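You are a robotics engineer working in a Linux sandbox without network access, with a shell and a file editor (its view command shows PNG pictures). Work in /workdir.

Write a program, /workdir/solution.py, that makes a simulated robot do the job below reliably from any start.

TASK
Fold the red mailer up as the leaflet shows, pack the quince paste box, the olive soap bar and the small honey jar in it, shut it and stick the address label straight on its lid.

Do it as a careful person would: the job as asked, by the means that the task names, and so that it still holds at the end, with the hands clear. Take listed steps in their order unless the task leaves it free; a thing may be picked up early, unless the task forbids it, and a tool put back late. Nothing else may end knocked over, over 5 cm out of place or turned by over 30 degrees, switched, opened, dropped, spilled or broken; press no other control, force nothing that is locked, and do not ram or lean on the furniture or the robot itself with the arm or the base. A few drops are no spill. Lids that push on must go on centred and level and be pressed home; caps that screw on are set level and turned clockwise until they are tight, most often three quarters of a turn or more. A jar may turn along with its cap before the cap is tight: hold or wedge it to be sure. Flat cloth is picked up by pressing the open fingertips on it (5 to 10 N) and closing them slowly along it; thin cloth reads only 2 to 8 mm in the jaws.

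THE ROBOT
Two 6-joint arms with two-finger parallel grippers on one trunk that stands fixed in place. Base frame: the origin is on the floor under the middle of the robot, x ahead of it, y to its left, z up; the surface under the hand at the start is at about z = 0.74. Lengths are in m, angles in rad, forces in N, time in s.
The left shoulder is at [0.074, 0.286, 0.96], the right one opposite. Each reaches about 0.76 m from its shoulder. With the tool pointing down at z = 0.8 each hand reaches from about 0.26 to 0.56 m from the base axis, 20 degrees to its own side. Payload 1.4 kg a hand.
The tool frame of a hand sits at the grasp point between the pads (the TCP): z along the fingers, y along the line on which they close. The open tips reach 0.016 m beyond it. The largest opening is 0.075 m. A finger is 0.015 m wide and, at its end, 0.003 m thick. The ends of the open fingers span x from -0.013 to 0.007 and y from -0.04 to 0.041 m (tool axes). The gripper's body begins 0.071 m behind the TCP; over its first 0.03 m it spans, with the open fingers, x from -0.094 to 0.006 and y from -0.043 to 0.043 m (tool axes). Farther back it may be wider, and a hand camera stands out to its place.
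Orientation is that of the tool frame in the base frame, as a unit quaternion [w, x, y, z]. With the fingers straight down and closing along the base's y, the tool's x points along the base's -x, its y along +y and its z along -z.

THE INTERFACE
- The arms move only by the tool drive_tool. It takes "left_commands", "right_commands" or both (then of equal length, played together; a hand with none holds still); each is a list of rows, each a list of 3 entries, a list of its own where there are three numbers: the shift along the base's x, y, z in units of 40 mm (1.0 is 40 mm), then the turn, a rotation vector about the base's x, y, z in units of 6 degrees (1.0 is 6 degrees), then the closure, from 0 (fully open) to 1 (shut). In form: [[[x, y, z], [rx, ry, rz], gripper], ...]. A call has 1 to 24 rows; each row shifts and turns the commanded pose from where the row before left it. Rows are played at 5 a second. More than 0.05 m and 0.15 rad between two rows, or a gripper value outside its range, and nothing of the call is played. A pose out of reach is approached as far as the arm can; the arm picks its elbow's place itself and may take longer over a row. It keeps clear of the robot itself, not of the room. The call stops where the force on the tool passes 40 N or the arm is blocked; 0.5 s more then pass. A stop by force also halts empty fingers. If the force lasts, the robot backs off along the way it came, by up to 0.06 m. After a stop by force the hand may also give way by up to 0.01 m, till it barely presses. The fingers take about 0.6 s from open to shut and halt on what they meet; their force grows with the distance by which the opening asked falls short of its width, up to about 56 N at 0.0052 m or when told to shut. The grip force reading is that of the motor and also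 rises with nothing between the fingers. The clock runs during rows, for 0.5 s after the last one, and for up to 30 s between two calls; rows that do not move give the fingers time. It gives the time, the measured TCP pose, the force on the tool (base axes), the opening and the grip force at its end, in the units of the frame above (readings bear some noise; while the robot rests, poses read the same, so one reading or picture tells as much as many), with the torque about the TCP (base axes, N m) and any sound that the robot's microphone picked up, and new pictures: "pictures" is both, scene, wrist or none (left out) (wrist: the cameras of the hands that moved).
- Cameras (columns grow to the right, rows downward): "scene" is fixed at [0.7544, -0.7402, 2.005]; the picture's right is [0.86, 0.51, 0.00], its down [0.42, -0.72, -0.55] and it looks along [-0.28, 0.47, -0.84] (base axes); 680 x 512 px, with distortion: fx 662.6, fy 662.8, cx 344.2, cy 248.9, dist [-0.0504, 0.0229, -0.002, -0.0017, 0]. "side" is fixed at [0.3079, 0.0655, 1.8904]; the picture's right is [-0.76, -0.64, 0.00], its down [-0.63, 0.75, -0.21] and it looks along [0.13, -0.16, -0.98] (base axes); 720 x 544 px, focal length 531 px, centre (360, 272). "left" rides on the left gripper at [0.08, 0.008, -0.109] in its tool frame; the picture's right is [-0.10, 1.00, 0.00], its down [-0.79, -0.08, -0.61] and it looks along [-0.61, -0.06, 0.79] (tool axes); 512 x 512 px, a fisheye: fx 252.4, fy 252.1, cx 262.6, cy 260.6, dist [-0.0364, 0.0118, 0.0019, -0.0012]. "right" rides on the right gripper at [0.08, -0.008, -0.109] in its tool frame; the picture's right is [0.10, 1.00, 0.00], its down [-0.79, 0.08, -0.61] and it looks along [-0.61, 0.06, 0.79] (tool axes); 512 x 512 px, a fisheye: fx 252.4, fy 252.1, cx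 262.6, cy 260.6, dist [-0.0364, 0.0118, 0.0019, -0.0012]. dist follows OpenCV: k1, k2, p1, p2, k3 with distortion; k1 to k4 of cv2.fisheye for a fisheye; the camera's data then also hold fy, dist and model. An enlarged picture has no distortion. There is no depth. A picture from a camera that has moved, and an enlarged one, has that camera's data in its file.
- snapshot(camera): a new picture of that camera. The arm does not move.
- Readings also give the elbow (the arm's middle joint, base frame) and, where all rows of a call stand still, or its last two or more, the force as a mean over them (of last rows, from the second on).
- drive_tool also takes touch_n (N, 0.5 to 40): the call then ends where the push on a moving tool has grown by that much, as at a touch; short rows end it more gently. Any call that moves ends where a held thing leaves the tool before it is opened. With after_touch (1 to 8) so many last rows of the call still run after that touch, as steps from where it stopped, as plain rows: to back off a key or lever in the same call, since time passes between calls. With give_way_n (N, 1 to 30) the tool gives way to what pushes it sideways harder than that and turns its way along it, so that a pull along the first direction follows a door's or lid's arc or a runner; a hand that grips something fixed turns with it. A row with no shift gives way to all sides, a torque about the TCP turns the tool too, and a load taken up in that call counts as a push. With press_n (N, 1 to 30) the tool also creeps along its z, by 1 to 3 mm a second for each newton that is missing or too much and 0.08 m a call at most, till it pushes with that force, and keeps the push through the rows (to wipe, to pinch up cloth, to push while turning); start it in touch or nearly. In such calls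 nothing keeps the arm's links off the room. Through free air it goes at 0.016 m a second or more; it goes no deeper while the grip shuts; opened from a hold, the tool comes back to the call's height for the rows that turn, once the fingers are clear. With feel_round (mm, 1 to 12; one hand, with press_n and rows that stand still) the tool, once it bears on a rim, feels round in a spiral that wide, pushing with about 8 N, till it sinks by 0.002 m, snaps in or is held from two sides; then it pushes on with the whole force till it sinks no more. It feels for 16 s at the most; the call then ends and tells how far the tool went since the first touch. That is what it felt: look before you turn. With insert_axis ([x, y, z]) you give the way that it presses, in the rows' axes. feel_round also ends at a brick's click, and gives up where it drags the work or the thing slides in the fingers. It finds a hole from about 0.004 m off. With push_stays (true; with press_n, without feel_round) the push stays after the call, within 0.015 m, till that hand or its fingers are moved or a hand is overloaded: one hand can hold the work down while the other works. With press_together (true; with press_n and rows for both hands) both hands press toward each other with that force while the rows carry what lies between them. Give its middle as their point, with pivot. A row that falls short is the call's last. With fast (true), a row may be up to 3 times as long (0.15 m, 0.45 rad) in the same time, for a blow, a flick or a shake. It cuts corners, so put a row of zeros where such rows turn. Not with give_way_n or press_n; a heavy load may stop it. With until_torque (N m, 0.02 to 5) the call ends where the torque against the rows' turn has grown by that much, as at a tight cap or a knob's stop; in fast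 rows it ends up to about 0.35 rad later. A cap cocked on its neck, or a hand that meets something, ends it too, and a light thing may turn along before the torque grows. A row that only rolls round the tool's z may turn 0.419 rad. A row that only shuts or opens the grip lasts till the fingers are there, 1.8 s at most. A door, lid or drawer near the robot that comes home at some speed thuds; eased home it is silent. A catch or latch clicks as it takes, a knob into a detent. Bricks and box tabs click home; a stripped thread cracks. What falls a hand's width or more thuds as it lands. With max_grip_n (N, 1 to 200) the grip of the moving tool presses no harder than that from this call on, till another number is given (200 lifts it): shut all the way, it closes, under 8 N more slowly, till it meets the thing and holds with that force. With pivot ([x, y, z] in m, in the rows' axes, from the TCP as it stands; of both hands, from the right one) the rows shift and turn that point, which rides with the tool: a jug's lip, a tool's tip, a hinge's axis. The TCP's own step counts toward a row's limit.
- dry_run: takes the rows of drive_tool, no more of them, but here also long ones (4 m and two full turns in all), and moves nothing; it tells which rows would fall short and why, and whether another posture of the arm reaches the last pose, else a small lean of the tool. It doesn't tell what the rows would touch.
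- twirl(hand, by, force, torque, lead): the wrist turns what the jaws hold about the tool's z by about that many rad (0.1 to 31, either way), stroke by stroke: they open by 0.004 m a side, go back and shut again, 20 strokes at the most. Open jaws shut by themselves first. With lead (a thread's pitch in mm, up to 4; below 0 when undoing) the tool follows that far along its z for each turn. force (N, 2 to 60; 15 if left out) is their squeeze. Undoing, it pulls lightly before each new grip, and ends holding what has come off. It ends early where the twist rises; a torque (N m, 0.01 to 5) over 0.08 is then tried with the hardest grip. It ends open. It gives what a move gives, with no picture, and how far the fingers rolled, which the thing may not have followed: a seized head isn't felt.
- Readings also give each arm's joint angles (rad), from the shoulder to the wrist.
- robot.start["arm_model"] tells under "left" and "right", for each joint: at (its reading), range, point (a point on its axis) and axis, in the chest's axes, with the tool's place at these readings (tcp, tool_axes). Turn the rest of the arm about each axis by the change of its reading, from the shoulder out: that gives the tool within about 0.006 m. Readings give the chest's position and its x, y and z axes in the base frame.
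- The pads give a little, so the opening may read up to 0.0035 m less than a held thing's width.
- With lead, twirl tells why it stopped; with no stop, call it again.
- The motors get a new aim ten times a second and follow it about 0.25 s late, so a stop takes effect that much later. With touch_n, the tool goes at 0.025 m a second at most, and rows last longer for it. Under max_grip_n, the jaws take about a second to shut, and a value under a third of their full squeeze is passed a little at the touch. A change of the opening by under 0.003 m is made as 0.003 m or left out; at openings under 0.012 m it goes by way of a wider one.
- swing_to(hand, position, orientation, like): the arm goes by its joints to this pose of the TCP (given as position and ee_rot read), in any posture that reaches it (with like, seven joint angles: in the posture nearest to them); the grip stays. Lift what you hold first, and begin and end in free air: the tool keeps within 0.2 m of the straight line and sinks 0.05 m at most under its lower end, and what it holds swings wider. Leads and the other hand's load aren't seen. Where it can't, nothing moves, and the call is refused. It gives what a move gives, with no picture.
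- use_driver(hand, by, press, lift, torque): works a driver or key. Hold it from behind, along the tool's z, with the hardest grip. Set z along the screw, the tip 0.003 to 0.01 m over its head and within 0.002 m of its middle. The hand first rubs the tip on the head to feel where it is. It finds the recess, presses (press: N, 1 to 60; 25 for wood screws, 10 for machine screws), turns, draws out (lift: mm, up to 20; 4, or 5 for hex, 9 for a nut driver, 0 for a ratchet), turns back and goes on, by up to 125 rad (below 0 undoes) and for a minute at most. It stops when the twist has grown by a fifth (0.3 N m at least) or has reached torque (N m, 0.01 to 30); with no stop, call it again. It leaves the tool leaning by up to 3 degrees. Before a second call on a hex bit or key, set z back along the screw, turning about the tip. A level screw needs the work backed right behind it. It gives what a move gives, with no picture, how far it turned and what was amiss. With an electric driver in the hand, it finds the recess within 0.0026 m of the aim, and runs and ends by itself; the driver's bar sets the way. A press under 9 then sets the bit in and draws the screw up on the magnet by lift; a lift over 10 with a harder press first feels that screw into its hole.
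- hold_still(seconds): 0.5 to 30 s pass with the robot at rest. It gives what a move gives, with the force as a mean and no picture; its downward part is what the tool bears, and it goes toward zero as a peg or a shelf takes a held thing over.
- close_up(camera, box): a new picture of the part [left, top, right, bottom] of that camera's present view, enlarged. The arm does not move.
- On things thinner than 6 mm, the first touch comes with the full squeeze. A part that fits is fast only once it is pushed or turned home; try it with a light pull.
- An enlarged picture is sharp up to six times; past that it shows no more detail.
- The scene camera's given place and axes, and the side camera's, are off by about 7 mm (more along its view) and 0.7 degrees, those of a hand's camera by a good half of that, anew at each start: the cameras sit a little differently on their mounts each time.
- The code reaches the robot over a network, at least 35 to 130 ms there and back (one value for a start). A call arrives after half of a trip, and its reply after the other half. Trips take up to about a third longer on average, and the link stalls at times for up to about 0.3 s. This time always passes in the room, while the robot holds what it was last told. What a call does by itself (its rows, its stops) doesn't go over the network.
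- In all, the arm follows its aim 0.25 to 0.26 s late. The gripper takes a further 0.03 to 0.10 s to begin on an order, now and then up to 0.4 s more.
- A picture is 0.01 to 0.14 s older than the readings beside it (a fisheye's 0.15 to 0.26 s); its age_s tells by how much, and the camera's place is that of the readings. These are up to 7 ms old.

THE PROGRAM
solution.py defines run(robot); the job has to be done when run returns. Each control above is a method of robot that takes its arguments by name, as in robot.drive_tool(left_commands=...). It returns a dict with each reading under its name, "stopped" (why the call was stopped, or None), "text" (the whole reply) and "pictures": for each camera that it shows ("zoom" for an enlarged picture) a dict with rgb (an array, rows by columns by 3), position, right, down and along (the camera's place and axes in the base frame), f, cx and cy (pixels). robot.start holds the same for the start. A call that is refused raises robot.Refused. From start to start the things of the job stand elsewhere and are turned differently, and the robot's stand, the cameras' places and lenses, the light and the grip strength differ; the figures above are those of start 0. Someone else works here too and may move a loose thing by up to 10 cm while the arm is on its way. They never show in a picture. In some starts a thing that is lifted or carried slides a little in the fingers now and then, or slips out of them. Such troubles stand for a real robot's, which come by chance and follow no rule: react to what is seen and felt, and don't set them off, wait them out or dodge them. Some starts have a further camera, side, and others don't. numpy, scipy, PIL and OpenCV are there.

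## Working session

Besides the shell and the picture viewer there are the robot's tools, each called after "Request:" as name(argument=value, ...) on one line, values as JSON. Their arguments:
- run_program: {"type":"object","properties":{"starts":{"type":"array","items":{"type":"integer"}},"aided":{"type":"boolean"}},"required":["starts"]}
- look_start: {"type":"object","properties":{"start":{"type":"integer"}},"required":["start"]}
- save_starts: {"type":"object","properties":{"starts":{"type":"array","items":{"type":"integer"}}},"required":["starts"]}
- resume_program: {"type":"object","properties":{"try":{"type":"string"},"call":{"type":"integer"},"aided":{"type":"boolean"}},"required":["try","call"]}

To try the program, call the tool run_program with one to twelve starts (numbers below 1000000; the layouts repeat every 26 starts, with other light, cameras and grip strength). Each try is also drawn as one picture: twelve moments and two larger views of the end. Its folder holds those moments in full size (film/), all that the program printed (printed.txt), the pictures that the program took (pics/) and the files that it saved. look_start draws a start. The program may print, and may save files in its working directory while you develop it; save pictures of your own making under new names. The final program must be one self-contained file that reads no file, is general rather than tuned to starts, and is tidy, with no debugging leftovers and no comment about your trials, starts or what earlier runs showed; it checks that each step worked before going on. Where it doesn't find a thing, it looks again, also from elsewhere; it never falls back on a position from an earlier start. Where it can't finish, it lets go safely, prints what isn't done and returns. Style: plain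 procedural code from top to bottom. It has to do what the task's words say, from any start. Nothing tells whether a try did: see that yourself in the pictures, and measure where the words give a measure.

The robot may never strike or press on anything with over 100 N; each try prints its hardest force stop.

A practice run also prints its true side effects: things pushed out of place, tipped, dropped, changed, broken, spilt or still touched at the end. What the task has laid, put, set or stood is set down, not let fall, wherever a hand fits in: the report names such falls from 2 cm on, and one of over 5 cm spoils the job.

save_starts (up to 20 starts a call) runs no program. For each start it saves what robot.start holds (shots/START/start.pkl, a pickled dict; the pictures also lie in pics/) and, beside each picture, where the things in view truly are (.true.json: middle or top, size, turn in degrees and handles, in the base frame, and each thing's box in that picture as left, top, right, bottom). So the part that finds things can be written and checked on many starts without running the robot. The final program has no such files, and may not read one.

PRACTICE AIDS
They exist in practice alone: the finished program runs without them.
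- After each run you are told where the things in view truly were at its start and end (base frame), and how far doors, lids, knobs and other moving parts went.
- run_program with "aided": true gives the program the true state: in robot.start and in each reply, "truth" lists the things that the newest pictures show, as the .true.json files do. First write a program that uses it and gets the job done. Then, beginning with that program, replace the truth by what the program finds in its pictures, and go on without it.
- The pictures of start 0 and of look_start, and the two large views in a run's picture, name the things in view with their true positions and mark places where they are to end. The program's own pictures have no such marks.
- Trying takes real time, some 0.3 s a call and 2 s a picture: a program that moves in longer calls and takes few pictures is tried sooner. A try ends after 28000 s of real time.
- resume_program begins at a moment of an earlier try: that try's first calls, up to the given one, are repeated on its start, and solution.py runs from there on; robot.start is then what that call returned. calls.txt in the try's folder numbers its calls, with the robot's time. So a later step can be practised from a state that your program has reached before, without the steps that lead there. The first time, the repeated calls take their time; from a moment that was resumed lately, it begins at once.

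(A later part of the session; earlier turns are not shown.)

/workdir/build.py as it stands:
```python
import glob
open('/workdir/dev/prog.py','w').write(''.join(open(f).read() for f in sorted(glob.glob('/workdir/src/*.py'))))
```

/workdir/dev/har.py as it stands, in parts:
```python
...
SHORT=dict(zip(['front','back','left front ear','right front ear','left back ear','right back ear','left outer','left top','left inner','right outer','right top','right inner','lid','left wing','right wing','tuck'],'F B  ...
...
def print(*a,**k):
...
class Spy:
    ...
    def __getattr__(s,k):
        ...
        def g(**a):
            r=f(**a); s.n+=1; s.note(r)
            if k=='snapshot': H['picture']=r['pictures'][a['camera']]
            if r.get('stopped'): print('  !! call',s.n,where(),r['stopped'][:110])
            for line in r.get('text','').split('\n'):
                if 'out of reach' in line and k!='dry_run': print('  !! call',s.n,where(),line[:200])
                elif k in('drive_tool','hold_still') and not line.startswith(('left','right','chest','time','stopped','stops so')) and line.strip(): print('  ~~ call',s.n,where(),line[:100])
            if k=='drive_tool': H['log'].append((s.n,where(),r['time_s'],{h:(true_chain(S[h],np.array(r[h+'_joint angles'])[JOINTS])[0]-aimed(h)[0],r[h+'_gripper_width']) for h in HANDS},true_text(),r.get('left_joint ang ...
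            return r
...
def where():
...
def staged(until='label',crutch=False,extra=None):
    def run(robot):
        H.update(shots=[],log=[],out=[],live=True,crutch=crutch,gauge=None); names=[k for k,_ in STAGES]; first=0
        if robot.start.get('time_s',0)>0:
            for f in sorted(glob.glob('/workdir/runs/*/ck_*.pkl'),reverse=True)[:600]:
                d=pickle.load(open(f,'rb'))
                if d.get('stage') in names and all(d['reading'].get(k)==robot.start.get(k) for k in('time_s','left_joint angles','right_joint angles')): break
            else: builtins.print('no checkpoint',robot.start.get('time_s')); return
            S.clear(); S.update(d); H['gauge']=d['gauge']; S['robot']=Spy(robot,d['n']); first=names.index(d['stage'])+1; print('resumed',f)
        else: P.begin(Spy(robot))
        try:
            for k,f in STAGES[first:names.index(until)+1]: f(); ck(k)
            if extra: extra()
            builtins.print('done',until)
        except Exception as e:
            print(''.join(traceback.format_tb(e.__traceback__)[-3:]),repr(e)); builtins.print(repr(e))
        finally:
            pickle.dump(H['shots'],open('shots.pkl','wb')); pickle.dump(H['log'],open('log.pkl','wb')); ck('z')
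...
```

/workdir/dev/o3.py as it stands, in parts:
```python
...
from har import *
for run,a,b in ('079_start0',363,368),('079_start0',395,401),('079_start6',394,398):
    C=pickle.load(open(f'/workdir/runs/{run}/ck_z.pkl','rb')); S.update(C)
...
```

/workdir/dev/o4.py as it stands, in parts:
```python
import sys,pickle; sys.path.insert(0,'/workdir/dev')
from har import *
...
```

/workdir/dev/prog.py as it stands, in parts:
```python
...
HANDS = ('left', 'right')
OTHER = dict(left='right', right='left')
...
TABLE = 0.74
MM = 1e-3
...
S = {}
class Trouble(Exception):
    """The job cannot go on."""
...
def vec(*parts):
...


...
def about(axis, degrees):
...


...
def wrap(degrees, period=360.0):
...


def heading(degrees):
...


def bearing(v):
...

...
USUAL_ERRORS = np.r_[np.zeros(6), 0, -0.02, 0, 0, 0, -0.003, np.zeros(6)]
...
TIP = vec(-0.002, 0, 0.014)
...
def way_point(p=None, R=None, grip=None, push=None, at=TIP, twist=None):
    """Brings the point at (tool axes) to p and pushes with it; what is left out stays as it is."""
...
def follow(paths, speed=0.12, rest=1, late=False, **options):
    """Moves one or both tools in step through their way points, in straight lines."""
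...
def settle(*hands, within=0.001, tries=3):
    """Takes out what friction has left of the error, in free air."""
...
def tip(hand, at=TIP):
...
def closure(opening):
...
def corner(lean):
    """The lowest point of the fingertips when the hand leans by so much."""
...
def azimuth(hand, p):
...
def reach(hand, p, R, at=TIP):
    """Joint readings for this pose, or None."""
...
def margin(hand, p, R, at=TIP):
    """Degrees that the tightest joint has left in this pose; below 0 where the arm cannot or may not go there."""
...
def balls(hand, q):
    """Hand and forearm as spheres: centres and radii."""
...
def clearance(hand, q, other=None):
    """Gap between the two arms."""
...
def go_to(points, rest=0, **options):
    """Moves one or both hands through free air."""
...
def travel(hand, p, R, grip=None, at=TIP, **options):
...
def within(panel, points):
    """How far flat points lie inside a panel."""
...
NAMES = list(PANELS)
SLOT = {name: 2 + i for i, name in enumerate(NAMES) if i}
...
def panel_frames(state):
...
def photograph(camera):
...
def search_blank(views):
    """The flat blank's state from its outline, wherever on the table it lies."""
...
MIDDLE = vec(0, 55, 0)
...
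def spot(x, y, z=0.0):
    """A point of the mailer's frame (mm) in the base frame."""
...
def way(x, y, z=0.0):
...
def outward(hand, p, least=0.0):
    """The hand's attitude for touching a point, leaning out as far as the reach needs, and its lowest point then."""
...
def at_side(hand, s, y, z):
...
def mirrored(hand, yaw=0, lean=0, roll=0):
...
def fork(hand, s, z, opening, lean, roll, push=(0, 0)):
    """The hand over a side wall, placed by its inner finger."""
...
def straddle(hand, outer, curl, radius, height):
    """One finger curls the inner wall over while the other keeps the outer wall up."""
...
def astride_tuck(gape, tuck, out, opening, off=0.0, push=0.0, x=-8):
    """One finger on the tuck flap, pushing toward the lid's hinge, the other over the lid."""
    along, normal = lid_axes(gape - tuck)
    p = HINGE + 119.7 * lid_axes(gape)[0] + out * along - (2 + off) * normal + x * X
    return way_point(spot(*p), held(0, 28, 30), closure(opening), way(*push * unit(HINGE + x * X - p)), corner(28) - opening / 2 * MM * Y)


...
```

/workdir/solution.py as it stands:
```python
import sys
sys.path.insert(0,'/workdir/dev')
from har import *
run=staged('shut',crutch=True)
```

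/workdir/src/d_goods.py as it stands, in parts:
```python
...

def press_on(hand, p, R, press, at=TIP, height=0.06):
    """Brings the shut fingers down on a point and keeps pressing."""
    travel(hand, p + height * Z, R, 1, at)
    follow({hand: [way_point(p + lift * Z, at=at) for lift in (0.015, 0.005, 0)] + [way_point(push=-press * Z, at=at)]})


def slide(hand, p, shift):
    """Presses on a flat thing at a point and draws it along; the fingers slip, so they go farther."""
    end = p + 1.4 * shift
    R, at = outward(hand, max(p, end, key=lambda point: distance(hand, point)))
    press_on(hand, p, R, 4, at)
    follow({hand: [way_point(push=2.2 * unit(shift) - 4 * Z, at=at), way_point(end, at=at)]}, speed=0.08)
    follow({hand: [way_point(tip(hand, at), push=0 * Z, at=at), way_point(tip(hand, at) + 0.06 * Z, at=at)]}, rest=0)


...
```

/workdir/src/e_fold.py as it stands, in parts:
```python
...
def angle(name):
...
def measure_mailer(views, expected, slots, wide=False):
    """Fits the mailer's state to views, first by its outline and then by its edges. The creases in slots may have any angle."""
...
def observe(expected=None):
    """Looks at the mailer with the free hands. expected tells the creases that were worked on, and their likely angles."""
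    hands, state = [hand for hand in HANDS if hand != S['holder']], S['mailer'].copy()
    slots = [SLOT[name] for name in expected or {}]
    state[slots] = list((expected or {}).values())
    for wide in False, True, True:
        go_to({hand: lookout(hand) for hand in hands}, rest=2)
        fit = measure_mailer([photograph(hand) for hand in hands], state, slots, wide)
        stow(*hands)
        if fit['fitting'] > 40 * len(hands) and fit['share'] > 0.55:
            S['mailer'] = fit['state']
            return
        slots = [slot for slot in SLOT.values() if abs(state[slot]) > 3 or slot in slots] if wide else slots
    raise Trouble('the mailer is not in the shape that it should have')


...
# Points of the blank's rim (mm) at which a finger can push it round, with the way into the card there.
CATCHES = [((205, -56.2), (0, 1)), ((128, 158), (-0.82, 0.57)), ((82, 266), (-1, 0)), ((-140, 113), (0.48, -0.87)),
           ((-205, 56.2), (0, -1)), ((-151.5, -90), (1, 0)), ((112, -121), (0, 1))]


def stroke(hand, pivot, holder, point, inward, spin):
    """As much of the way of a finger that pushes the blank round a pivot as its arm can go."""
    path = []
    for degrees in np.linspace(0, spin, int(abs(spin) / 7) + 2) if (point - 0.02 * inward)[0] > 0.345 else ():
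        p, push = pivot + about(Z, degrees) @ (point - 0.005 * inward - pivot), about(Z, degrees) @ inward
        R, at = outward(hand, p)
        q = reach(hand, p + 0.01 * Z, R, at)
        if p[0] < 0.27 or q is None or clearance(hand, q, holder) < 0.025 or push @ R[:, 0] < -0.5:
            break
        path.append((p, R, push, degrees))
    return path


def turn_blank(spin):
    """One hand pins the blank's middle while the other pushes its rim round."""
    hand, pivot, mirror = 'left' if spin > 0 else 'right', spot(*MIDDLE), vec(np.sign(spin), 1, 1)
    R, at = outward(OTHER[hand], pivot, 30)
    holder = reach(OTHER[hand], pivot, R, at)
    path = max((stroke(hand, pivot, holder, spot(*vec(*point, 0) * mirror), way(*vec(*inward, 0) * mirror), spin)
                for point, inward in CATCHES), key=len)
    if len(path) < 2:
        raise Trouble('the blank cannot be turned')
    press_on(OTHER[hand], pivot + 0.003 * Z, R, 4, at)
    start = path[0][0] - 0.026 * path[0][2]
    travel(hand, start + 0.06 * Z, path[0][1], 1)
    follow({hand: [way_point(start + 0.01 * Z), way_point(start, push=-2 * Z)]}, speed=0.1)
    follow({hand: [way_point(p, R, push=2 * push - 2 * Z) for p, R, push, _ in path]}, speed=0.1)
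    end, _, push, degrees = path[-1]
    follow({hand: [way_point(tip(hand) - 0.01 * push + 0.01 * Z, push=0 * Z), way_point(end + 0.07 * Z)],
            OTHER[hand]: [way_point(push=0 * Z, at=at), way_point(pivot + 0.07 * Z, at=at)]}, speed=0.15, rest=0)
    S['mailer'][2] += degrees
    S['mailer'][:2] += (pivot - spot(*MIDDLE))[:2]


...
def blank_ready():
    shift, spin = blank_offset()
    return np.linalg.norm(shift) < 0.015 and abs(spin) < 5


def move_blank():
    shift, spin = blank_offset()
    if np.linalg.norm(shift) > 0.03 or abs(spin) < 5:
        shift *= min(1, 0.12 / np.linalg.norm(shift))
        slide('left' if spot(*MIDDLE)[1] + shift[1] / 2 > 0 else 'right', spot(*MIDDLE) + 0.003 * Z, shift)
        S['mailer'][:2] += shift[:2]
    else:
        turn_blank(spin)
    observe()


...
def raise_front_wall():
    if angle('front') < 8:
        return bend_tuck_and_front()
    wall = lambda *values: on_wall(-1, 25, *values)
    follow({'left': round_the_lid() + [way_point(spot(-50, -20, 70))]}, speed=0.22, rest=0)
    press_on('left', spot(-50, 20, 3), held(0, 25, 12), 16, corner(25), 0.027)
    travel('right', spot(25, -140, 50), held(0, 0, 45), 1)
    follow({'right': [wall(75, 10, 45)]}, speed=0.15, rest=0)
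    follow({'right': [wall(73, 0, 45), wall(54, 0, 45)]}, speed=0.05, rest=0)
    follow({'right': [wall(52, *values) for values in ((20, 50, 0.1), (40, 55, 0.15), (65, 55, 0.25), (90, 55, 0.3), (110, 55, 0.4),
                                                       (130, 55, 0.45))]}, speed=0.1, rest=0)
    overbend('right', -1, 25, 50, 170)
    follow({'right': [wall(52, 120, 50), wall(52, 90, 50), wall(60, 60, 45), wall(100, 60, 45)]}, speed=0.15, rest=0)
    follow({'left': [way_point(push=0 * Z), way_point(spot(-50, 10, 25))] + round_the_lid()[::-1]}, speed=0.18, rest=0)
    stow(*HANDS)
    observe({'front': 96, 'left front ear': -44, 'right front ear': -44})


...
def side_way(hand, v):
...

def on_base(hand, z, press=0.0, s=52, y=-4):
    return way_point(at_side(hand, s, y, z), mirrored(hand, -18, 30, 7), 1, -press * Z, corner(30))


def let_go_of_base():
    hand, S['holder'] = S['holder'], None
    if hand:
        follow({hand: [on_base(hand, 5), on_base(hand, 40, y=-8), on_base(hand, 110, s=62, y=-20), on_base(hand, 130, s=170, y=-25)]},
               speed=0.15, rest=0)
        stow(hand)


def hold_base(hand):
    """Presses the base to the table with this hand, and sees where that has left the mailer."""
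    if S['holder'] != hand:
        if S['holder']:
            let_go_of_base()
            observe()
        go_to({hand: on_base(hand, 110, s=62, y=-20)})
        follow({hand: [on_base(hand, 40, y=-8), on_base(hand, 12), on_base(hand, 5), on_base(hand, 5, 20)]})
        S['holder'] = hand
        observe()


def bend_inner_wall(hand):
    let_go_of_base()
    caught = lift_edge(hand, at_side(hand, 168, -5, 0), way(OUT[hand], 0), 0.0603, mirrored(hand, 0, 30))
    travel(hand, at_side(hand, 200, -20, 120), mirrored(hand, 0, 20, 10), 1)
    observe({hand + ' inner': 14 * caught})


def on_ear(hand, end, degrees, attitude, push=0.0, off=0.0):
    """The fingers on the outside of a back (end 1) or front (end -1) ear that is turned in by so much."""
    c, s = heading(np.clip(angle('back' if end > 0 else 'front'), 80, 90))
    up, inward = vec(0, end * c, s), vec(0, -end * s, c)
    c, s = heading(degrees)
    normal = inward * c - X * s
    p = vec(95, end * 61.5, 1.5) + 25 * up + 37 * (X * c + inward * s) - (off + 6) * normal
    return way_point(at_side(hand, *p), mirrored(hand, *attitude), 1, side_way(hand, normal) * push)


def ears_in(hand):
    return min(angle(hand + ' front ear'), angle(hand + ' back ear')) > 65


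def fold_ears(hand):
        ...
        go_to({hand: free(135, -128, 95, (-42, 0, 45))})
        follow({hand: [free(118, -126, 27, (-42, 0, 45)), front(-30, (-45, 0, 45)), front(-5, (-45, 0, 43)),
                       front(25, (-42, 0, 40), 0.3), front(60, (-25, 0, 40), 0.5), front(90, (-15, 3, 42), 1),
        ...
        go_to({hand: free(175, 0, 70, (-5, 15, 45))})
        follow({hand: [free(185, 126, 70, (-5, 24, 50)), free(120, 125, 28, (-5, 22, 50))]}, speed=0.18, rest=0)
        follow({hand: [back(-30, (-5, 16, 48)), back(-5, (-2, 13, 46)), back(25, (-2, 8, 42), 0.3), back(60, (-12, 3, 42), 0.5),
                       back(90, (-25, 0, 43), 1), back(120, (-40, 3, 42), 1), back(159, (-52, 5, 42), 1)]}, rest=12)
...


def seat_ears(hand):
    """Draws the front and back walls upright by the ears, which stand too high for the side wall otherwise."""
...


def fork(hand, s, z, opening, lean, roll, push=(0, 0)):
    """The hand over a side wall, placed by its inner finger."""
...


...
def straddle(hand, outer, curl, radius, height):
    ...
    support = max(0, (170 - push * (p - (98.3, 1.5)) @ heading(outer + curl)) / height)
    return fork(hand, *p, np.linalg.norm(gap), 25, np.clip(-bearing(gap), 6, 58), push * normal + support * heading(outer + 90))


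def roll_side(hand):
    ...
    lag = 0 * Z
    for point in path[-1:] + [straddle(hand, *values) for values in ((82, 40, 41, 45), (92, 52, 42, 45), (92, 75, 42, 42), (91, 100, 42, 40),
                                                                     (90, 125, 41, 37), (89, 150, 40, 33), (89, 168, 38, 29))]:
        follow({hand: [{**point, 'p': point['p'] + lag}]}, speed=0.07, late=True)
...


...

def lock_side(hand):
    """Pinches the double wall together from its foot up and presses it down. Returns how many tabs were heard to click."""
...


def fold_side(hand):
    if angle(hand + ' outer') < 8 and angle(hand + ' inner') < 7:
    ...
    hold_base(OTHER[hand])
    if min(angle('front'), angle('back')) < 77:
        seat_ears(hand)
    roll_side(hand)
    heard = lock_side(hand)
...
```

```bash
cd /workdir; cat > dev/geo2.py <<'E'
"""offline: hand cloud against the mailer's panels, with prog's frames"""
import sys,pickle; sys.path.insert(0,'/workdir/dev')
from har import *
from scipy.spatial import ConvexHull
def hull_cloud(V,step=2.0):
    V=np.array(V,float); Hh=ConvexHull(V); Q=[]
    for a,b,c in V[Hh.simplices]:
        n=int(max(np.linalg.norm(a-b),np.linalg.norm(a-c),np.linalg.norm(b-c))/step)+1
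        i,j=np.mgrid[:n+1,:n+1].reshape(2,-1); k=i+j<=n; Q.append(a+np.outer(i[k]/n,b-a)+np.outer(j[k]/n,c-a))
    Q=np.vstack(Q); return Q[np.unique((Q/step*1.5).round().astype(int),axis=0,return_index=True)[1]]
SEC=[(14,-9,6,3),(8,-9,6,4.5),(-40,-60,6,15),(-55,-97,6,20),(-71,-100,6,22)]
sec=lambda z,a,b,t:[(x,y,z) for x in(a,b) for y in(0,t)]
FING=np.vstack([hull_cloud(sec(*SEC[i])+sec(*SEC[i+1]),1.5 if i<2 else 3) for i in range(4)])
BODY=np.vstack([hull_cloud([(x,y,z) for x in(-94,6) for y in(-43,43) for z in(-71,-101)],4),hull_cloud([(x,y,z) for x in(-75,-13) for y in(-31,31) for z in(-101,-190)],6),
   hull_cloud([(x,y,z) for x in(62,100) for y in(-22,22) for z in(-100,-140)],5),hull_cloud([(x,y,z) for x in(-13,80) for y in(-8,8) for z in(-140,-150)],6)])
def cloud(w=0): return np.vstack([FING+[0,w/2,0],FING*[1,-1,1]-[0,w/2,0],BODY])
LONG={v:k for k,v in SHORT.items()}
def state(base=None,**a):
    x=(S['mailer'] if base is None else base).copy()
    for k,v in a.items(): x[SLOT[LONG[k]]]=v
    return x
def gaps(wp,x=None):
    x=S['mailer'] if x is None else x; C=cloud(75*(1-wp['grip'])); Q=(C*MM-wp['at'])@wp['R'].T+wp['p']; out={}
    for i,(R,t) in enumerate(zip(*panel_frames(x))):
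        q=(Q-t)@R; d=-within(i,q)*1000; e=abs(q[:,2]*1000-1.5)-1.5
        g=np.where((d<0)&(e<0),np.maximum(d,e),np.hypot(np.maximum(d,0),np.maximum(e,0))); k=g.argmin()
        out[SHORT.get(NAMES[i],'base')]=g[k],C[k],q[k]*1000
    out['table']=(Q[:,2].min()-TABLE)*1000,C[Q[:,2].argmin()],0*Z
    return out
def near(wp,x=None,lim=8,skip=(),where=False):
    return ' '.join(f'{k}:{g:.0f}@{c.round().astype(int).tolist()}'.replace(' ','')+(f'{q[:2].round().astype(int).tolist()}'.replace(' ','') if where else '') for k,(g,c,q) in gaps(wp,x).items() if g<lim and k not in skip)
def qof(hand,wp): return reach(hand,wp['p'],wp['R'],wp['at'])
def load(run='079_start0',ck='ears'):
    S.update(pickle.load(open(f'/workdir/runs/{run}/ck_{ck}.pkl','rb')))
    for h in HANDS: S[h]['errors']=USUAL_ERRORS
E
cat > dev/o5.py <<'E'
from geo2 import *
load(); S['mailer'][:3]=0.465,0.04,-90
x=state(F=86,B=88,lf=90,rf=90,lb=90,rb=90,lid=-7,tk=13)
def closest(a,b):
    A,ra=balls('left',a); B,rb=balls('right',b); D=np.linalg.norm(A[:,None]-B,axis=2)-ra[:,None]-rb; i,j=np.unravel_index(D.argmin(),D.shape); return f'{D.min()*1000:.0f}({i},{j})'
for pose_ in (0.465,0.04,-90),(0.48,0.04,-83),(0.48,0.04,-97),(0.45,0.04,-90),(0.465,0.0,-90):
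    S['mailer'][:3]=x[:3]=pose_
    work=fork('left',68,5,34,25,4); s=str(pose_)
    for sy,att in ((52,-4),(-18,30,7)),((58,-4),(-18,30,10)),((60,-4),(0,30,12)),((60,-4),(0,20,12)),((62,-4),(10,30,15)),((55,10),(0,40,15)),((55,10),(-15,45,15)):
        wp=way_point(at_side('right',*sy,3),mirrored('right',*att),1,at=corner(att[1]))
        s+=' | '+closest(qof('left',work),qof('right',wp))
        if pose_==(0.465,0.04,-90): print(sy,att,round(margin('right',wp['p'],wp['R'],wp['at'])),near(wp,x,12,('base','table')))
    print(s)
E
cd dev; python3 o5.py
```

```text
(52, -4) (-18, 30, 7) 63 F:8@[6,-43,-71] rf:11@[6,-43,-71]
(58, -4) (-18, 30, 10) 64 F:5@[6,-43,-71] rf:6@[6,-43,-71] rb:10@[-43,-12,-24]
(60, -4) (0, 30, 12) 74 rf:0@[6,-21,-60] rb:10@[-45,-12,-27]
(60, -4) (0, 20, 12) 69 lid:-1@[-97,-4,-55] rf:2@[6,-19,-53] rb:7@[-49,-14,-36] rw:-1@[-97,-9,-55]
(62, -4) (10, 30, 15) 72 rf:-1@[6,-16,-44] rb:8@[-23,-13,-31] rw:10@[-97,-20,-55]
(55, 10) (0, 40, 15) 66 F:11@[6,-28,-89] rf:-1@[6,-25,-71] rb:12@[-46,-12,-28]
(55, 10) (-15, 45, 15) 60 F:-1@[6,-28,-80] rf:-1@[-3,-40,-71]
(0.465, 0.04, -90) | 17(5,4) | 28(5,4) | 22(5,4) | 19(5,4) | 27(5,4) | 25(5,4) | 29(5,4)
(0.48, 0.04, -83) | 17(5,4) | 28(5,4) | 22(5,4) | 19(5,4) | 27(5,4) | 25(5,4) | 29(5,4)
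(0.48, 0.04, -97) | 17(5,4) | 28(5,4) | 22(5,4) | 19(5,4) | 27(5,4) | 25(5,4) | 29(5,4)
(0.45, 0.04, -90) | 17(5,4) | 28(5,4) | 22(5,4) | 19(5,4) | 27(5,4) | 25(5,4) | 29(5,4)
(0.465, 0.0, -90) | 17(5,4) | 28(5,4) | 22(5,4) | 19(5,4) | 27(5,4) | 25(5,4) | 29(5,4)
```

```bash
cd /workdir/dev; cat > o5.py <<'E'
from geo2 import *
import itertools
load(); S['mailer'][:3]=0.465,0.04,-90
x=state(F=86,B=90,lf=90,rf=90,lb=90,rb=90,lid=-7,tk=13)
xs=state(x,LO=90,LT=80,LI=90)
for lean,y in (25,-3),(20,-3),(20,-10),(25,5),(30,10),(35,5):
    wp=way_point(at_side('left',68,y,5),mirrored('left',0,lean,4),closure(34),at=corner(lean)-17*MM*Y)
    print('worker',lean,y,near(wp,xs,16,('base','table','LO','LT','LI','lf','lb')))
works=[qof('left',w) for w in (fork('left',68,5,34,25,4),fork('left',90,5,9,25,0),straddle('left',89,168,38,29))]
res=[]
for s,y,yaw,lean,roll in itertools.product((48,54,60),(-15,-4,8,20),(-35,-22,-10,10),(22,30,38,46),(3,9,15)):
    wp=way_point(at_side('right',s,y,3),mirrored('right',yaw,lean,roll),1,at=corner(lean))
    q=qof('right',wp)
    if q is None: continue
    c=min(clearance('left',w,q) for w in works)*1000
    if c>24:
        g=gaps(wp,x); m=min(v[0] for k,v in g.items() if k not in('base','table'))
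        res.append((min(c-25,m*1.5),c,m,s,y,yaw,lean,roll,near(wp,x,10,('base','table'))))
for r in sorted(res,reverse=True)[:10]: print(np.round(r[:8]),r[8])
E
python3 o5.py
```

```text
worker 25 -3 lid:4@[-97,-17,-55] lw:4@[-97,37,-55]
worker 20 -3 lid:-1@[-99,-36,-67] lw:-1@[-100,34,-69]
worker 20 -10 lid:2@[-97,-17,-55] lw:1@[-97,37,-55]
worker 25 5 lid:-1@[-98,-19,-60] lw:-1@[-98,17,-61]
worker 30 10 lid:2@[-97,-17,-55] lw:1@[-97,37,-55]
worker 35 5 
[ 10.  35.   7.  60. -15. -22.  22.   9.] F:10@[6,-43,-71] rf:9@[-32,-12,-28] rb:7@[-39,-11,-20]
[  9.  34.   6.  48.  -4. -22.  22.  15.] F:8@[6,-43,-71] lid:7@[-97,20,-55] rf:6@[6,-43,-71] rb:8@[-49,-13,-30] rw:9@[-97,16,-55]
[  9.  34.   6.  60.   8. -22.  30.   9.] lid:7@[-97,20,-55] rf:7@[6,-43,-71] rb:6@[-44,-12,-25] rw:9@[-97,13,-55]
[  7.  32.   5.  48.   8. -22.  30.  15.] F:8@[6,-43,-78] rf:5@[3,-43,-71]
[  7.  36.   5.  60. -15. -35.  22.   9.] F:9@[6,-21,-60] rf:5@[-36,-12,-24] rb:7@[-40,-11,-21]
[  7.  32.   5.  60.  -4. -22.  30.   9.] F:5@[6,-43,-71] rf:7@[6,-43,-71] rb:9@[-39,-11,-20]
[  6.  38.   4.  54. -15. -22.  22.  15.] F:4@[6,-43,-71] rf:7@[6,-43,-71] rb:7@[-43,-12,-24]
[  6.  35.   4.  48. -15. -35.  22.  15.] F:4@[6,-21,-63] rf:8@[-44,-12,-26]
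[  6.  40.   4.  54.  -4. -22.  22.  15.] F:9@[6,-43,-71] lid:7@[-97,20,-55] rf:7@[6,-43,-71] rb:4@[-45,-12,-26] rw:7@[-97,20,-55]
[  6.  32.   4.  48. -15. -22.  22.  15.] F:4@[6,-43,-71] rf:6@[6,-43,-71]
```

```bash
cd /workdir; python3 - <<'E'
import re
def sub(f,a,b,n=1):
    s=open(f).read(); assert s.count(a)>=1,(f,a); open(f,'w').write(s.replace(a,b) if n==0 else s.replace(a,b,n))
f='src/e_fold.py'
sub(f,'''def stroke(hand, pivot, holder, point, inward, spin):
    """As much of the way of a finger that pushes the blank round a pivot as its arm can go."""
    path = []
''','''def stroke(hand, pivot, point, inward, spin):
    """As much of the way of a finger that pushes the blank round a pivot as its arm can go without riding up on the card."""
    path, holder = [], reach(OTHER[hand], pivot, *outward(OTHER[hand], pivot, 30))
''')
sub(f,'''        if p[0] < 0.27 or q is None or clearance(hand, q, holder) < 0.025 or push @ R[:, 0] < -0.5:
            break
        path.append((p, R, push, degrees))
    return path
''','''        along = push[:2] @ heading(azimuth(hand, p))
        if p[0] < 0.27 or q is None or holder is None or clearance(hand, q, holder) < 0.025 or along > 0.5 or along * R[2, 0] > 0.5:
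            break
        path.append((p, R, push, degrees))
    return hand, path
''')
sub(f,'''    hand, pivot, mirror = 'left' if spin > 0 else 'right', spot(*MIDDLE), vec(np.sign(spin), 1, 1)
    R, at = outward(OTHER[hand], pivot, 30)
    holder = reach(OTHER[hand], pivot, R, at)
    path = max((stroke(hand, pivot, holder, spot(*vec(*point, 0) * mirror), way(*vec(*inward, 0) * mirror), spin)
                for point, inward in CATCHES), key=len)
    if len(path) < 2:
        raise Trouble('the blank cannot be turned')
''','''    pivot, mirror = spot(*MIDDLE), vec(np.sign(spin), 1, 1)
    strokes = [stroke(hand, pivot, spot(*vec(*point, 0) * mirror), way(*vec(*inward, 0) * mirror), np.clip(spin, -70, 70))
               for hand in HANDS for point, inward in CATCHES]
    hand, path = max(strokes, key=lambda s: len(s[1]) and abs(s[1][-1][3]) * (1 + np.mean([R[2, 0] for _, R, _, _ in s[1]])))
    if len(path) < 2:
        raise Trouble('the blank cannot be turned')
    R, at = outward(OTHER[hand], pivot, 30)
''')
E
cat > dev/o2.py <<'E'
from geo2 import *
load('079_start2','clear')
for mid in (0.4,0.055),(0.425,0.055),(0.38,0.075):
  print(mid)
  for yaw in list(range(170,0,-20))+[20,7,-7,-20,-30,-45,-60,-80,-100,-120,-140,-160]:
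    S['mailer'][:3]=0,0,yaw; S['mailer'][:2]=vec(*mid)-spot(*MIDDLE)[:2]
    spin=np.clip(-yaw,-70,70); s=f'{yaw}: '; o=[]
    for hand in HANDS:
        pivot,mirror=spot(*MIDDLE),vec(np.sign(spin),1,1)
        for i,(point,inward) in enumerate(CATCHES):
            p=stroke(hand,pivot,spot(*vec(*point,0)*mirror),way(*vec(*inward,0)*mirror),spin)[1]
            if len(p)>1: o.append((abs(p[-1][3])*(1+np.mean([R[2,0] for _,R,_,_ in p])),f' {hand[0]}{i}:{p[-1][3]:.0f} L{np.degrees(np.arcsin(-p[0][1][2,0])):.0f}-{np.degrees(np.arcsin(-p[-1][1][2,0])):.0f}'))
    print(s+''.join(t for _,t in sorted(o)[::-1][:2]),end=' ;')
  print()
E
python3 build.py; cd dev; python3 o2.py
```

```text
(0.4, 0.055)
170:  r2:-45 L5--0 r1:-38 L28-3 ;150:  r2:-25 L-0--0 r1:-19 L15-2 ;130:  ;110:  l5:-51 L8-44 ;90:  r0:-57 L21--0 l5:-32 L25-45 ;70:  r6:-64 L28--0 r0:-38 L2--0 ;50:  r6:-44 L11--0 r0:-19 L-0--0 ;30:  r6:-24 L-0--0 l3:-24 L14-27 ;10:  l3:-5 L25-28 ;20:  r6:-13 L-0--0 l3:-13 L20-27 ;7:  l3:-4 L27-28 ;-7:  l2:7 L15-9 r6:7 L16-22 ;-20:  l2:20 L26-9 ;-30:  ;-45:  ;-60:  ;-80:  l4:25 L-0--0 l3:19 L-0--0 ;-100:  l4:51 L-0--0 l3:38 L12--0 ;-120:  l4:70 L15--0 l3:57 L24--0 ;-140:  l4:70 L30--0 l5:45 L-0--0 ;-160:  l5:64 L12--0 l4:70 L42--0 ;
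(0.425, 0.055)
170:  r2:-51 L11--0 l6:-32 L30-45 ;150:  r2:-32 L-0--0 r1:-19 L20-7 ;130:  ;110:  l5:-51 L14-45 ;90:  r0:-70 L27--0 l5:-32 L30-45 ;70:  r6:-64 L34--0 r0:-45 L8--0 ;50:  r6:-44 L16--0 r0:-25 L-0--0 ;30:  r6:-24 L-0--0 l3:-18 L20-30 ;10:  r6:-5 L-0--0 ;20:  r6:-13 L-0--0 l3:-7 L25-29 ;7:  ;-7:  l2:7 L21-15 r6:7 L22-28 ;-20:  ;-30:  ;-45:  ;-60:  ;-80:  l4:38 L-0--0 l3:19 L5--0 ;-100:  l4:57 L5--0 l3:38 L18--0 ;-120:  l4:70 L21--0 l3:57 L29--0 ;-140:  l4:70 L36--0 l5:51 L1--0 ;-160:  l5:70 L18--0 l4:70 L45--0 ;
(0.38, 0.075)
170:  r2:-38 L2--0 r1:-38 L27-1 ;150:  r2:-19 L-0--0 r1:-13 L13-4 ;130:  ;110:  l5:-57 L3-41 ;90:  r0:-57 L19--0 l5:-32 L19-39 ;70:  r6:-57 L26--0 r0:-32 L-0--0 ;50:  r6:-38 L8--0 r0:-12 L-0--0 ;30:  l3:-30 L8-24 r6:-18 L-0--0 ;10:  l3:-10 L19-24 ;20:  l3:-20 L14-24 ;7:  l3:-7 L21-24 ;-7:  l2:7 L10-4 l1:7 L23-19 ;-20:  l2:20 L21-4 l1:20 L29-19 ;-30:  l2:30 L28-4 ;-45:  ;-60:  ;-80:  l3:25 L-0--0 l4:19 L-0--0 ;-100:  l3:45 L7--0 l4:38 L-0--0 ;-120:  l4:64 L10--0 l3:64 L18--0 ;-140:  l4:70 L24--0 l5:38 L-0--0 ;-160:  l5:57 L7--0 l4:70 L36--0 ;
```

```bash
cd /workdir; python3 - <<'E'
import re
def sub(f,a,b,n=1):
    s=open(f).read(); assert s.count(a)>=1,(f,a); open(f,'w').write(s.replace(a,b) if n==0 else s.replace(a,b,n))
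f='src/e_fold.py'
sub(f,'''CATCHES = [((205, -56.2), (0, 1)), ((128, 158), (-0.82, 0.57)), ((82, 266), (-1, 0)), ((-140, 113), (0.48, -0.87)),
           ((-205, 56.2), (0, -1)), ((-151.5, -90), (1, 0)), ((112, -121), (0, 1))]''',
'''CATCHES = [((205, -56.2), (0, 1)), ((180, -57.7), (0, 1)), ((128, 158), (-0.82, 0.57)), ((140.3, 200), (-1, 0)), ((82, 266), (-1, 0)),
           ((-120, 225.4), (0.33, -0.94)), ((-140, 113), (0.48, -0.87)), ((-180, 57.7), (0, -1)), ((-205, 56.2), (0, -1)),
           ((-228.3, -12), (1, 0)), ((-151.5, -90), (1, 0)), ((112, -121), (0, 1)), ((138, -114), (-0.48, 0.87))]''')
sub(f,"along > 0.5 or along * R[2, 0] > 0.5","along > 0.6 or along * R[2, 0] > 0.52")
E
python3 build.py; cd dev; sed -i 's/list(range(170,0,-20))+\[20,7,-7,-20,-30,-45,-60,-80,-100,-120,-140,-160\]/[170,150,140,130,120,110,100,80,50,30,20,12,7,-7,-12,-20,-30,-45,-60,-70,-80,-100,-130,-160]/; s/\[::-1\]\[:2\]/[::-1][:1]/' o2.py; python3 o2.py
```

```text
(0.4, 0.055)
170:  r3:-70 L25--0 ;150:  r3:-51 L8--0 ;140:  r3:-38 L-0--0 ;130:  r3:-32 L-0--0 ;120:  l10:-64 L-0-45 ;110:  l9:-70 L-0-45 ;100:  r0:-70 L31--0 ;80:  r11:-70 L36--0 ;50:  r11:-44 L11--0 ;30:  l5:-30 L-0-18 ;20:  l5:-20 L2-18 ;12:  l5:-12 L8-18 ;7:  l5:-7 L13-18 ;-7:  l4:7 L15-9 ;-12:  l4:12 L20-9 ;-20:  l4:20 L26-9 ;-30:  l5:24 L-0--0 ;-45:  l5:39 L-0--0 ;-60:  l5:53 L10--0 ;-70:  l5:64 L19--0 ;-80:  l5:70 L26--0 ;-100:  l8:51 L-0--0 ;-130:  l8:70 L23--0 ;-160:  l10:64 L12--0 ;
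(0.425, 0.055)
170:  r3:-70 L30--0 ;150:  r3:-51 L14--0 ;140:  r3:-45 L5--0 ;130:  r3:-32 L-0--0 ;120:  l9:-70 L-0-44 ;110:  l9:-70 L-0-45 ;100:  r12:-70 L45--0 ;80:  r1:-64 L21--0 ;50:  r11:-50 L16--0 ;30:  r11:-30 L-0--0 ;20:  r11:-20 L-0--0 ;12:  r11:-12 L-0--0 ;7:  l5:-7 L19-24 ;-7:  l4:7 L21-15 ;-12:  l4:12 L26-15 ;-20:  l5:20 L-0--0 ;-30:  l5:30 L-0--0 ;-45:  l5:45 L3--0 ;-60:  l5:60 L16--0 ;-70:  l5:70 L25--0 ;-80:  l5:70 L32--0 ;-100:  l8:57 L5--0 ;-130:  l8:70 L29--0 ;-160:  l10:70 L18--0 ;
(0.38, 0.075)
170:  r3:-64 L22--0 ;150:  r3:-45 L6--0 ;140:  r3:-32 L-0--0 ;130:  r3:-25 L-0--0 ;120:  l10:-64 L-0-39 ;110:  l9:-70 L-0-40 ;100:  r1:-70 L30--0 ;80:  r11:-70 L34--0 ;50:  r11:-44 L8--0 ;30:  l5:-30 L-0-13 ;20:  l5:-20 L-0-13 ;12:  l5:-12 L3-13 ;7:  l5:-7 L7-13 ;-7:  l4:7 L10-4 ;-12:  l4:12 L14-4 ;-20:  l4:20 L21-4 ;-30:  l5:24 L-0--0 ;-45:  l5:39 L-0--0 ;-60:  l5:53 L5--0 ;-70:  l5:64 L13--0 ;-80:  l5:70 L21--0 ;-100:  l5:70 L34--0 ;-130:  l8:70 L17--0 ;-160:  l9:70 L32--0 ;
```

```bash
cd /workdir; cat > dev/ed.py <<'E'
def sub(f,a,b,n=1):
    f='/workdir/'+f; s=open(f).read(); assert s.count(a)>=1,(f,a); assert n==0 or s.count(a)==1,('many',f,a); open(f,'w').write(s.replace(a,b))
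def cut(f,a,b,new):
    """replace from the start of a up to (not including) b"""
    f='/workdir/'+f; s=open(f).read(); i=s.index(a); j=s.index(b,i+1) if b else len(s); open(f,'w').write(s[:i]+new+s[j:])
E
python3 - <<'E'
import sys; sys.path.insert(0,'dev')
from ed import *
f='src/e_fold.py'
sub(f,"((-228.3, -12), (1, 0)), ","")
cut(f,"        R, at = outward(hand, p)\n        q = reach(hand, p + 0.01 * Z","        if p[0] < 0.27 or q is None",
'''        along = push[:2] @ heading(azimuth(hand, p))
        R = outward(hand, p)[0] @ about(Z, -wrap(bearing(push) - azimuth(hand, p) - 90, 180) * (along > 0))
        q = reach(hand, p + 0.01 * Z, R)
''')
sub(f,"along > 0.6 or along * R[2, 0] > 0.52","along > 0.6 or along * tilt(R) < -0.52")
sub(f,"(1 + np.mean([R[2, 0] for _, R, _, _ in s[1]]))","(1 - np.mean([tilt(R) for _, R, _, _ in s[1]]))")
sub(f,"def stroke(",'''def tilt(R):
    return np.hypot(*R[:2, 2])


def stroke(''')
sub(f,'''    follow({hand: [way_point(start + 0.01 * Z), way_point(start, push=-2 * Z)]}, speed=0.1)
    follow({hand: [way_point(p, R, push=2 * push - 2 * Z) for p, R, push, _ in path]}, speed=0.1)''',
'''    lift = 0.008 * tilt(path[0][1]) * Z
    follow({hand: touch_down(start + lift, 3)})
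    follow({hand: [way_point(p + 0.008 * tilt(R) * Z, R, push=2 * push - 3 * Z) for p, R, push, _ in path]}, speed=0.1)''')
sub(f,"    lift = 0.008 * tilt(path[0][1]) * Z\n    follow({hand: touch_down(start + lift, 3)})","    follow({hand: touch_down(start + 0.008 * tilt(path[0][1]) * Z, 3)})")
sub(f,"abs(spin) < 5\n\n\ndef move_blank","abs(spin) < 6\n\n\ndef move_blank")
sub(f,"or abs(spin) < 5:","or abs(spin) < 6:")
# observe: global search while flat
sub(f,'''        fit = measure_mailer([photograph(hand) for hand in hands], state, slots, wide)
''','''        views = [photograph(hand) for hand in hands]
        fit = measure_mailer(views, np.r_[search_blank(views)[:3], state[3:]] if wide and angle('back') < 45 else state, slots, wide)
''')
# ears
cut(f,"def on_ear(","def ears_in",'''def on_ear(hand, end, degrees, attitude, push=0.0, off=0.0):
    """The fingers on the outside of a back (end 1) or front (end -1) ear that is turned in by so much."""
    c, s = heading(np.clip(angle('back' if end > 0 else 'front'), 80, 90))
    up, inward = vec(0, end * c, s), vec(0, -end * s, c)
    c, s = heading(degrees)
    normal, height, radius = inward * c - X * s, np.interp(degrees, (25, 80), (18, 25)), np.interp(degrees, (25, 80), (46, 37))
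    p = vec(95, end * 61.5, 1.5) + height * up + radius * (X * c + inward * s) - (off + 6) * normal
    return way_point(at_side(hand, *p), mirrored(hand, *attitude), 1, side_way(hand, normal) * push)


''')
sub(f,'''        follow({hand: [free(118, -126, 27, (-42, 0, 45)), front(-30''','''        follow({hand: [free(120, -128, 20, (-42, 0, 45))]})
        settle(hand, within=0.002)
        follow({hand: [front(-30''')
sub(f,'''free(120, 125, 28, (-5, 22, 50))]}, speed=0.18, rest=0)
''','''free(122, 127, 21, (-5, 22, 50))]}, speed=0.18)
        settle(hand, within=0.002)
''')
cut(f,"def seat_ears(","def fork(","")
cut(f,"def on_base(","def let_go_of_base",'''def on_base(hand, z, press=0.0, s=57, y=-6):
    return way_point(at_side(hand, s, y, z), mirrored(hand, -22, 26, 10), 1, -press * Z, corner(26))


''')
cut(f,"def hold_base(","def bend_inner_wall",'''def hold_base(hand):
    """Presses the base to the table with this hand, and sees where that has left the mailer."""
    if S['holder'] and (S['holder'] != hand or np.linalg.norm(aimed_tip(hand) - on_base(hand, 5)['p']) > 0.008):
        let_go_of_base()
        observe()
    if not S['holder']:
        go_to({hand: on_base(hand, 110, s=62, y=-20)})
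        follow({hand: [on_base(hand, 50, y=-8)]})
        settle(hand, within=0.002)
        follow({hand: touch_down(on_base(hand, 3)['p'], 16, corner(26))})
        S['holder'] = hand
        observe()


''')
sub(f,"aimed_tip(hand)","tip(hand, corner(26))")
sub(f,"    if min(angle('front'), angle('back')) < 77:\n        seat_ears(hand)\n","")
sub(f,"np.linalg.norm(gap), 25, np.clip","np.linalg.norm(gap), 28, np.clip")
sub(f,"""((82, 40, 41, 45), (92, 52, 42, 45), (92, 75, 42, 42), (91, 100, 42, 40),
                                                                     (90, 125, 41, 37), (89, 150, 40, 33), (89, 168, 38, 29))]:""",
"""((82, 40, 41, 45), (92, 52, 42, 45), (92, 75, 42, 42), (84, 100, 42, 40),
                                                                     (73, 115, 40, 40), (70, 128, 38, 38), (79, 140, 40, 35),
                                                                     (87, 154, 40, 33), (89, 168, 38, 29))]:""")
s=open('src/e_fold.py').read(); i=s.index('def lock_side'); j=s.index('def fold_side')
t=s[i:j].replace(', 25, ',', 28, ').replace('0, 25)','0, 28)').replace('corner(25)','corner(28)'); open('src/e_fold.py','w').write(s[:i]+t+s[j:])
cut('src/d_goods.py',"def press_on(","def slide(",'''def touch_down(p, press, at=TIP):
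    """Way points that land a point of the hand softly and then press with it."""
    return [way_point(p + lift * Z, at=at) for lift in (0.02, 0.011, 0.005, 0)] + \\
           [way_point(push=-share * press * Z, at=at) for share in ((0.2, 0.5, 1) if press > 5 else (1,))]


def press_on(hand, p, R, press, at=TIP, height=0.06):
    """Brings the shut fingers down on a point and keeps pressing."""
    travel(hand, p + height * Z, R, 1, at)
    follow({hand: touch_down(p, press, at)})


''')
sub('dev/har.py',"r.get('left_joint angles'),r.get('right_joint angles')))","r.get('left_joint angles'),r.get('right_joint angles'),{h:dict({k:np.copy(S[h][k]) for k in('aim','sent','way','trim','push','errors')},force=r[h+'_ft_force'],rows=a.get(h+'_commands')) for h in HANDS},r.get('stopped')))")
sub('dev/har.py',"r['stopped'][:110])","r['stopped'][11:75],[r[h+'_ft_force'] for h in HANDS] if 'limit' in r['stopped'] else '')")
sub('dev/har.py',"print(''.join(traceback.format_tb(e.__traceback__)[-3:]),repr(e)); builtins.print(repr(e))","print('>'.join(f'{f.name}:{f.lineno}' for f in traceback.extract_tb(e.__traceback__)[2:]),repr(e)); builtins.print(repr(e))")
E
python3 build.py; grep -n "def fold_ears" -A26 src/e_fold.py | head -5; cat solution.py; cat > dev/o5.py <<'E'
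from geo2 import *
load(); S['mailer'][:3]=0.465,0.04,-90
x=state(F=86,B=88,lf=90,rf=90,lb=90,rb=90,lid=-7,tk=13); h=on_base('right',3); print('holder',near(h,x,12)); print(near(on_base('right',50,y=-8),x,12),'|',near(on_base('right',110,s=62,y=-20),x,15))
for v in (92,75,42,42),(84,100,42,40),(73,115,40,40),(70,128,38,38),(79,140,40,35),(87,154,40,33),(89,168,38,29):
    w=straddle('left',*v); t=np.interp(v[1],(0,60,180),(0,12,90)); t=max(t,v[1]/2-6)
    print(v,round(75*(1-w['grip'])),round(clearance('left',qof('left',w),qof('right',h))*1000),round(margin('left',w['p'],w['R'],w['at'])),near(w,state(x,LO=v[0],LT=t,LI=v[1]-t),8))
w=fork('left',68,5,34,28,4); print(round(clearance('left',qof('left',w),qof('right',h))*1000),near(w,state(x,LO=90,LT=75,LI=90),12))
x=state(F=88,B=86,lf=-44,rf=-44,lb=-44,rb=-44,lid=-7,tk=13,LI=16,RI=16,LO=0,LT=0); S['mailer']=x
for e,k,L in (-1,'rf',[(-30,(-45,0,45)),(-5,(-45,0,43)),(25,(-42,0,40)),(60,(-25,0,40))]),(1,'rb',[(-30,(-5,16,48)),(-5,(-2,13,46)),(25,(-2,8,42)),(60,(-12,3,42))]):
    for d,a in L: w=on_ear('right',e,d,a); print(k,d,round(margin('right',w['p'],w['R'])),near(w,state(x,**{k:d,**({'rf':90} if e>0 else {})}),12,where=True))
E
cd dev; python3 o5.py
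```

```text
349:def fold_ears(hand):
350-    """Sweeps the ears of one side in, each far past square."""
351-    hold_base(OTHER[hand])
352-    front, back = (lambda *values, **options: on_ear(hand, -1, *values, **options),
353-                   lambda *values, **options: on_ear(hand, 1, *values, **options))
import sys
sys.path.insert(0,'/workdir/dev')
from har import *
run=staged('shut',crutch=True)
holder base:-1@[6,-3,14] F:7@[6,-43,-71] rf:9@[6,-43,-71] rb:8@[-43,-12,-24] table:2@[6,-3,14]
 | 
(92, 75, 42, 42) 61 88 53 lf:6@[6,30,13] lb:6@[-4,30,14] LO:1@[6,30,14] LI:2@[6,-30,14]
(84, 100, 42, 40) 54 82 55 LO:1@[6,27,14] LI:1@[6,-27,14]
(73, 115, 40, 40) 47 94 54 LO:2@[6,24,14] LI:1@[6,-24,14]
(70, 128, 38, 38) 41 95 55 LO:2@[6,20,14] LT:7@[0,20,-12] LI:1@[6,-20,14]
(79, 140, 40, 35) 37 65 61 LO:1@[6,18,14] LT:4@[0,18,-16] LI:1@[6,-18,14]
(87, 154, 40, 33) 29 45 65 lf:7@[6,15,8] lb:7@[-5,15,14] LO:2@[6,15,14] LT:5@[-26,15,-9] LI:1@[6,-15,14]
(89, 168, 38, 29) 20 47 64 lf:6@[6,10,8] lb:5@[-5,10,14] LO:1@[6,10,14] LT:6@[-26,10,-12] LI:1@[6,-10,14]
34 base:2@[6,-17,14] lf:6@[6,17,4] lb:6@[-8,17,14] LO:2@[6,17,14] LT:8@[-38,17,-34] LI:7@[-2,-17,14] table:2@[6,20,14]
rf -30 27 rf:-1@[-9,-3,14][145,-77]
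rf -5 32 rf:-1@[-9,2,13][145,-82]
rf 25 42 rf:-1@[-9,3,14][147,-81]
rf 60 58 rf:1@[-9,3,14][142,-86]
rb -30 49 rb:-1@[-5,0,2][148,87]
rb -5 47 rb:-1@[3,-4,11][144,77]
rb 25 49 rb:-1@[5,0,10][146,82]
rb 60 52 rb:-1@[6,1,13][141,85]
```

```bash
cd /workdir; python3 - <<'E'
import sys; sys.path.insert(0,'dev')
from ed import *
f='src/e_fold.py'
sub(f,"(46, 37))","(43, 37))"); sub(f,"['p']) > 0.008):","['p']) > 0.01):")
E
python3 build.py; python3 -c "
import sys; sys.path.insert(0,'dev'); import har"; python3 -m pyflakes dev/prog.py 2>&1 | head
```

```text
python3.13: No module named pyflakes
```

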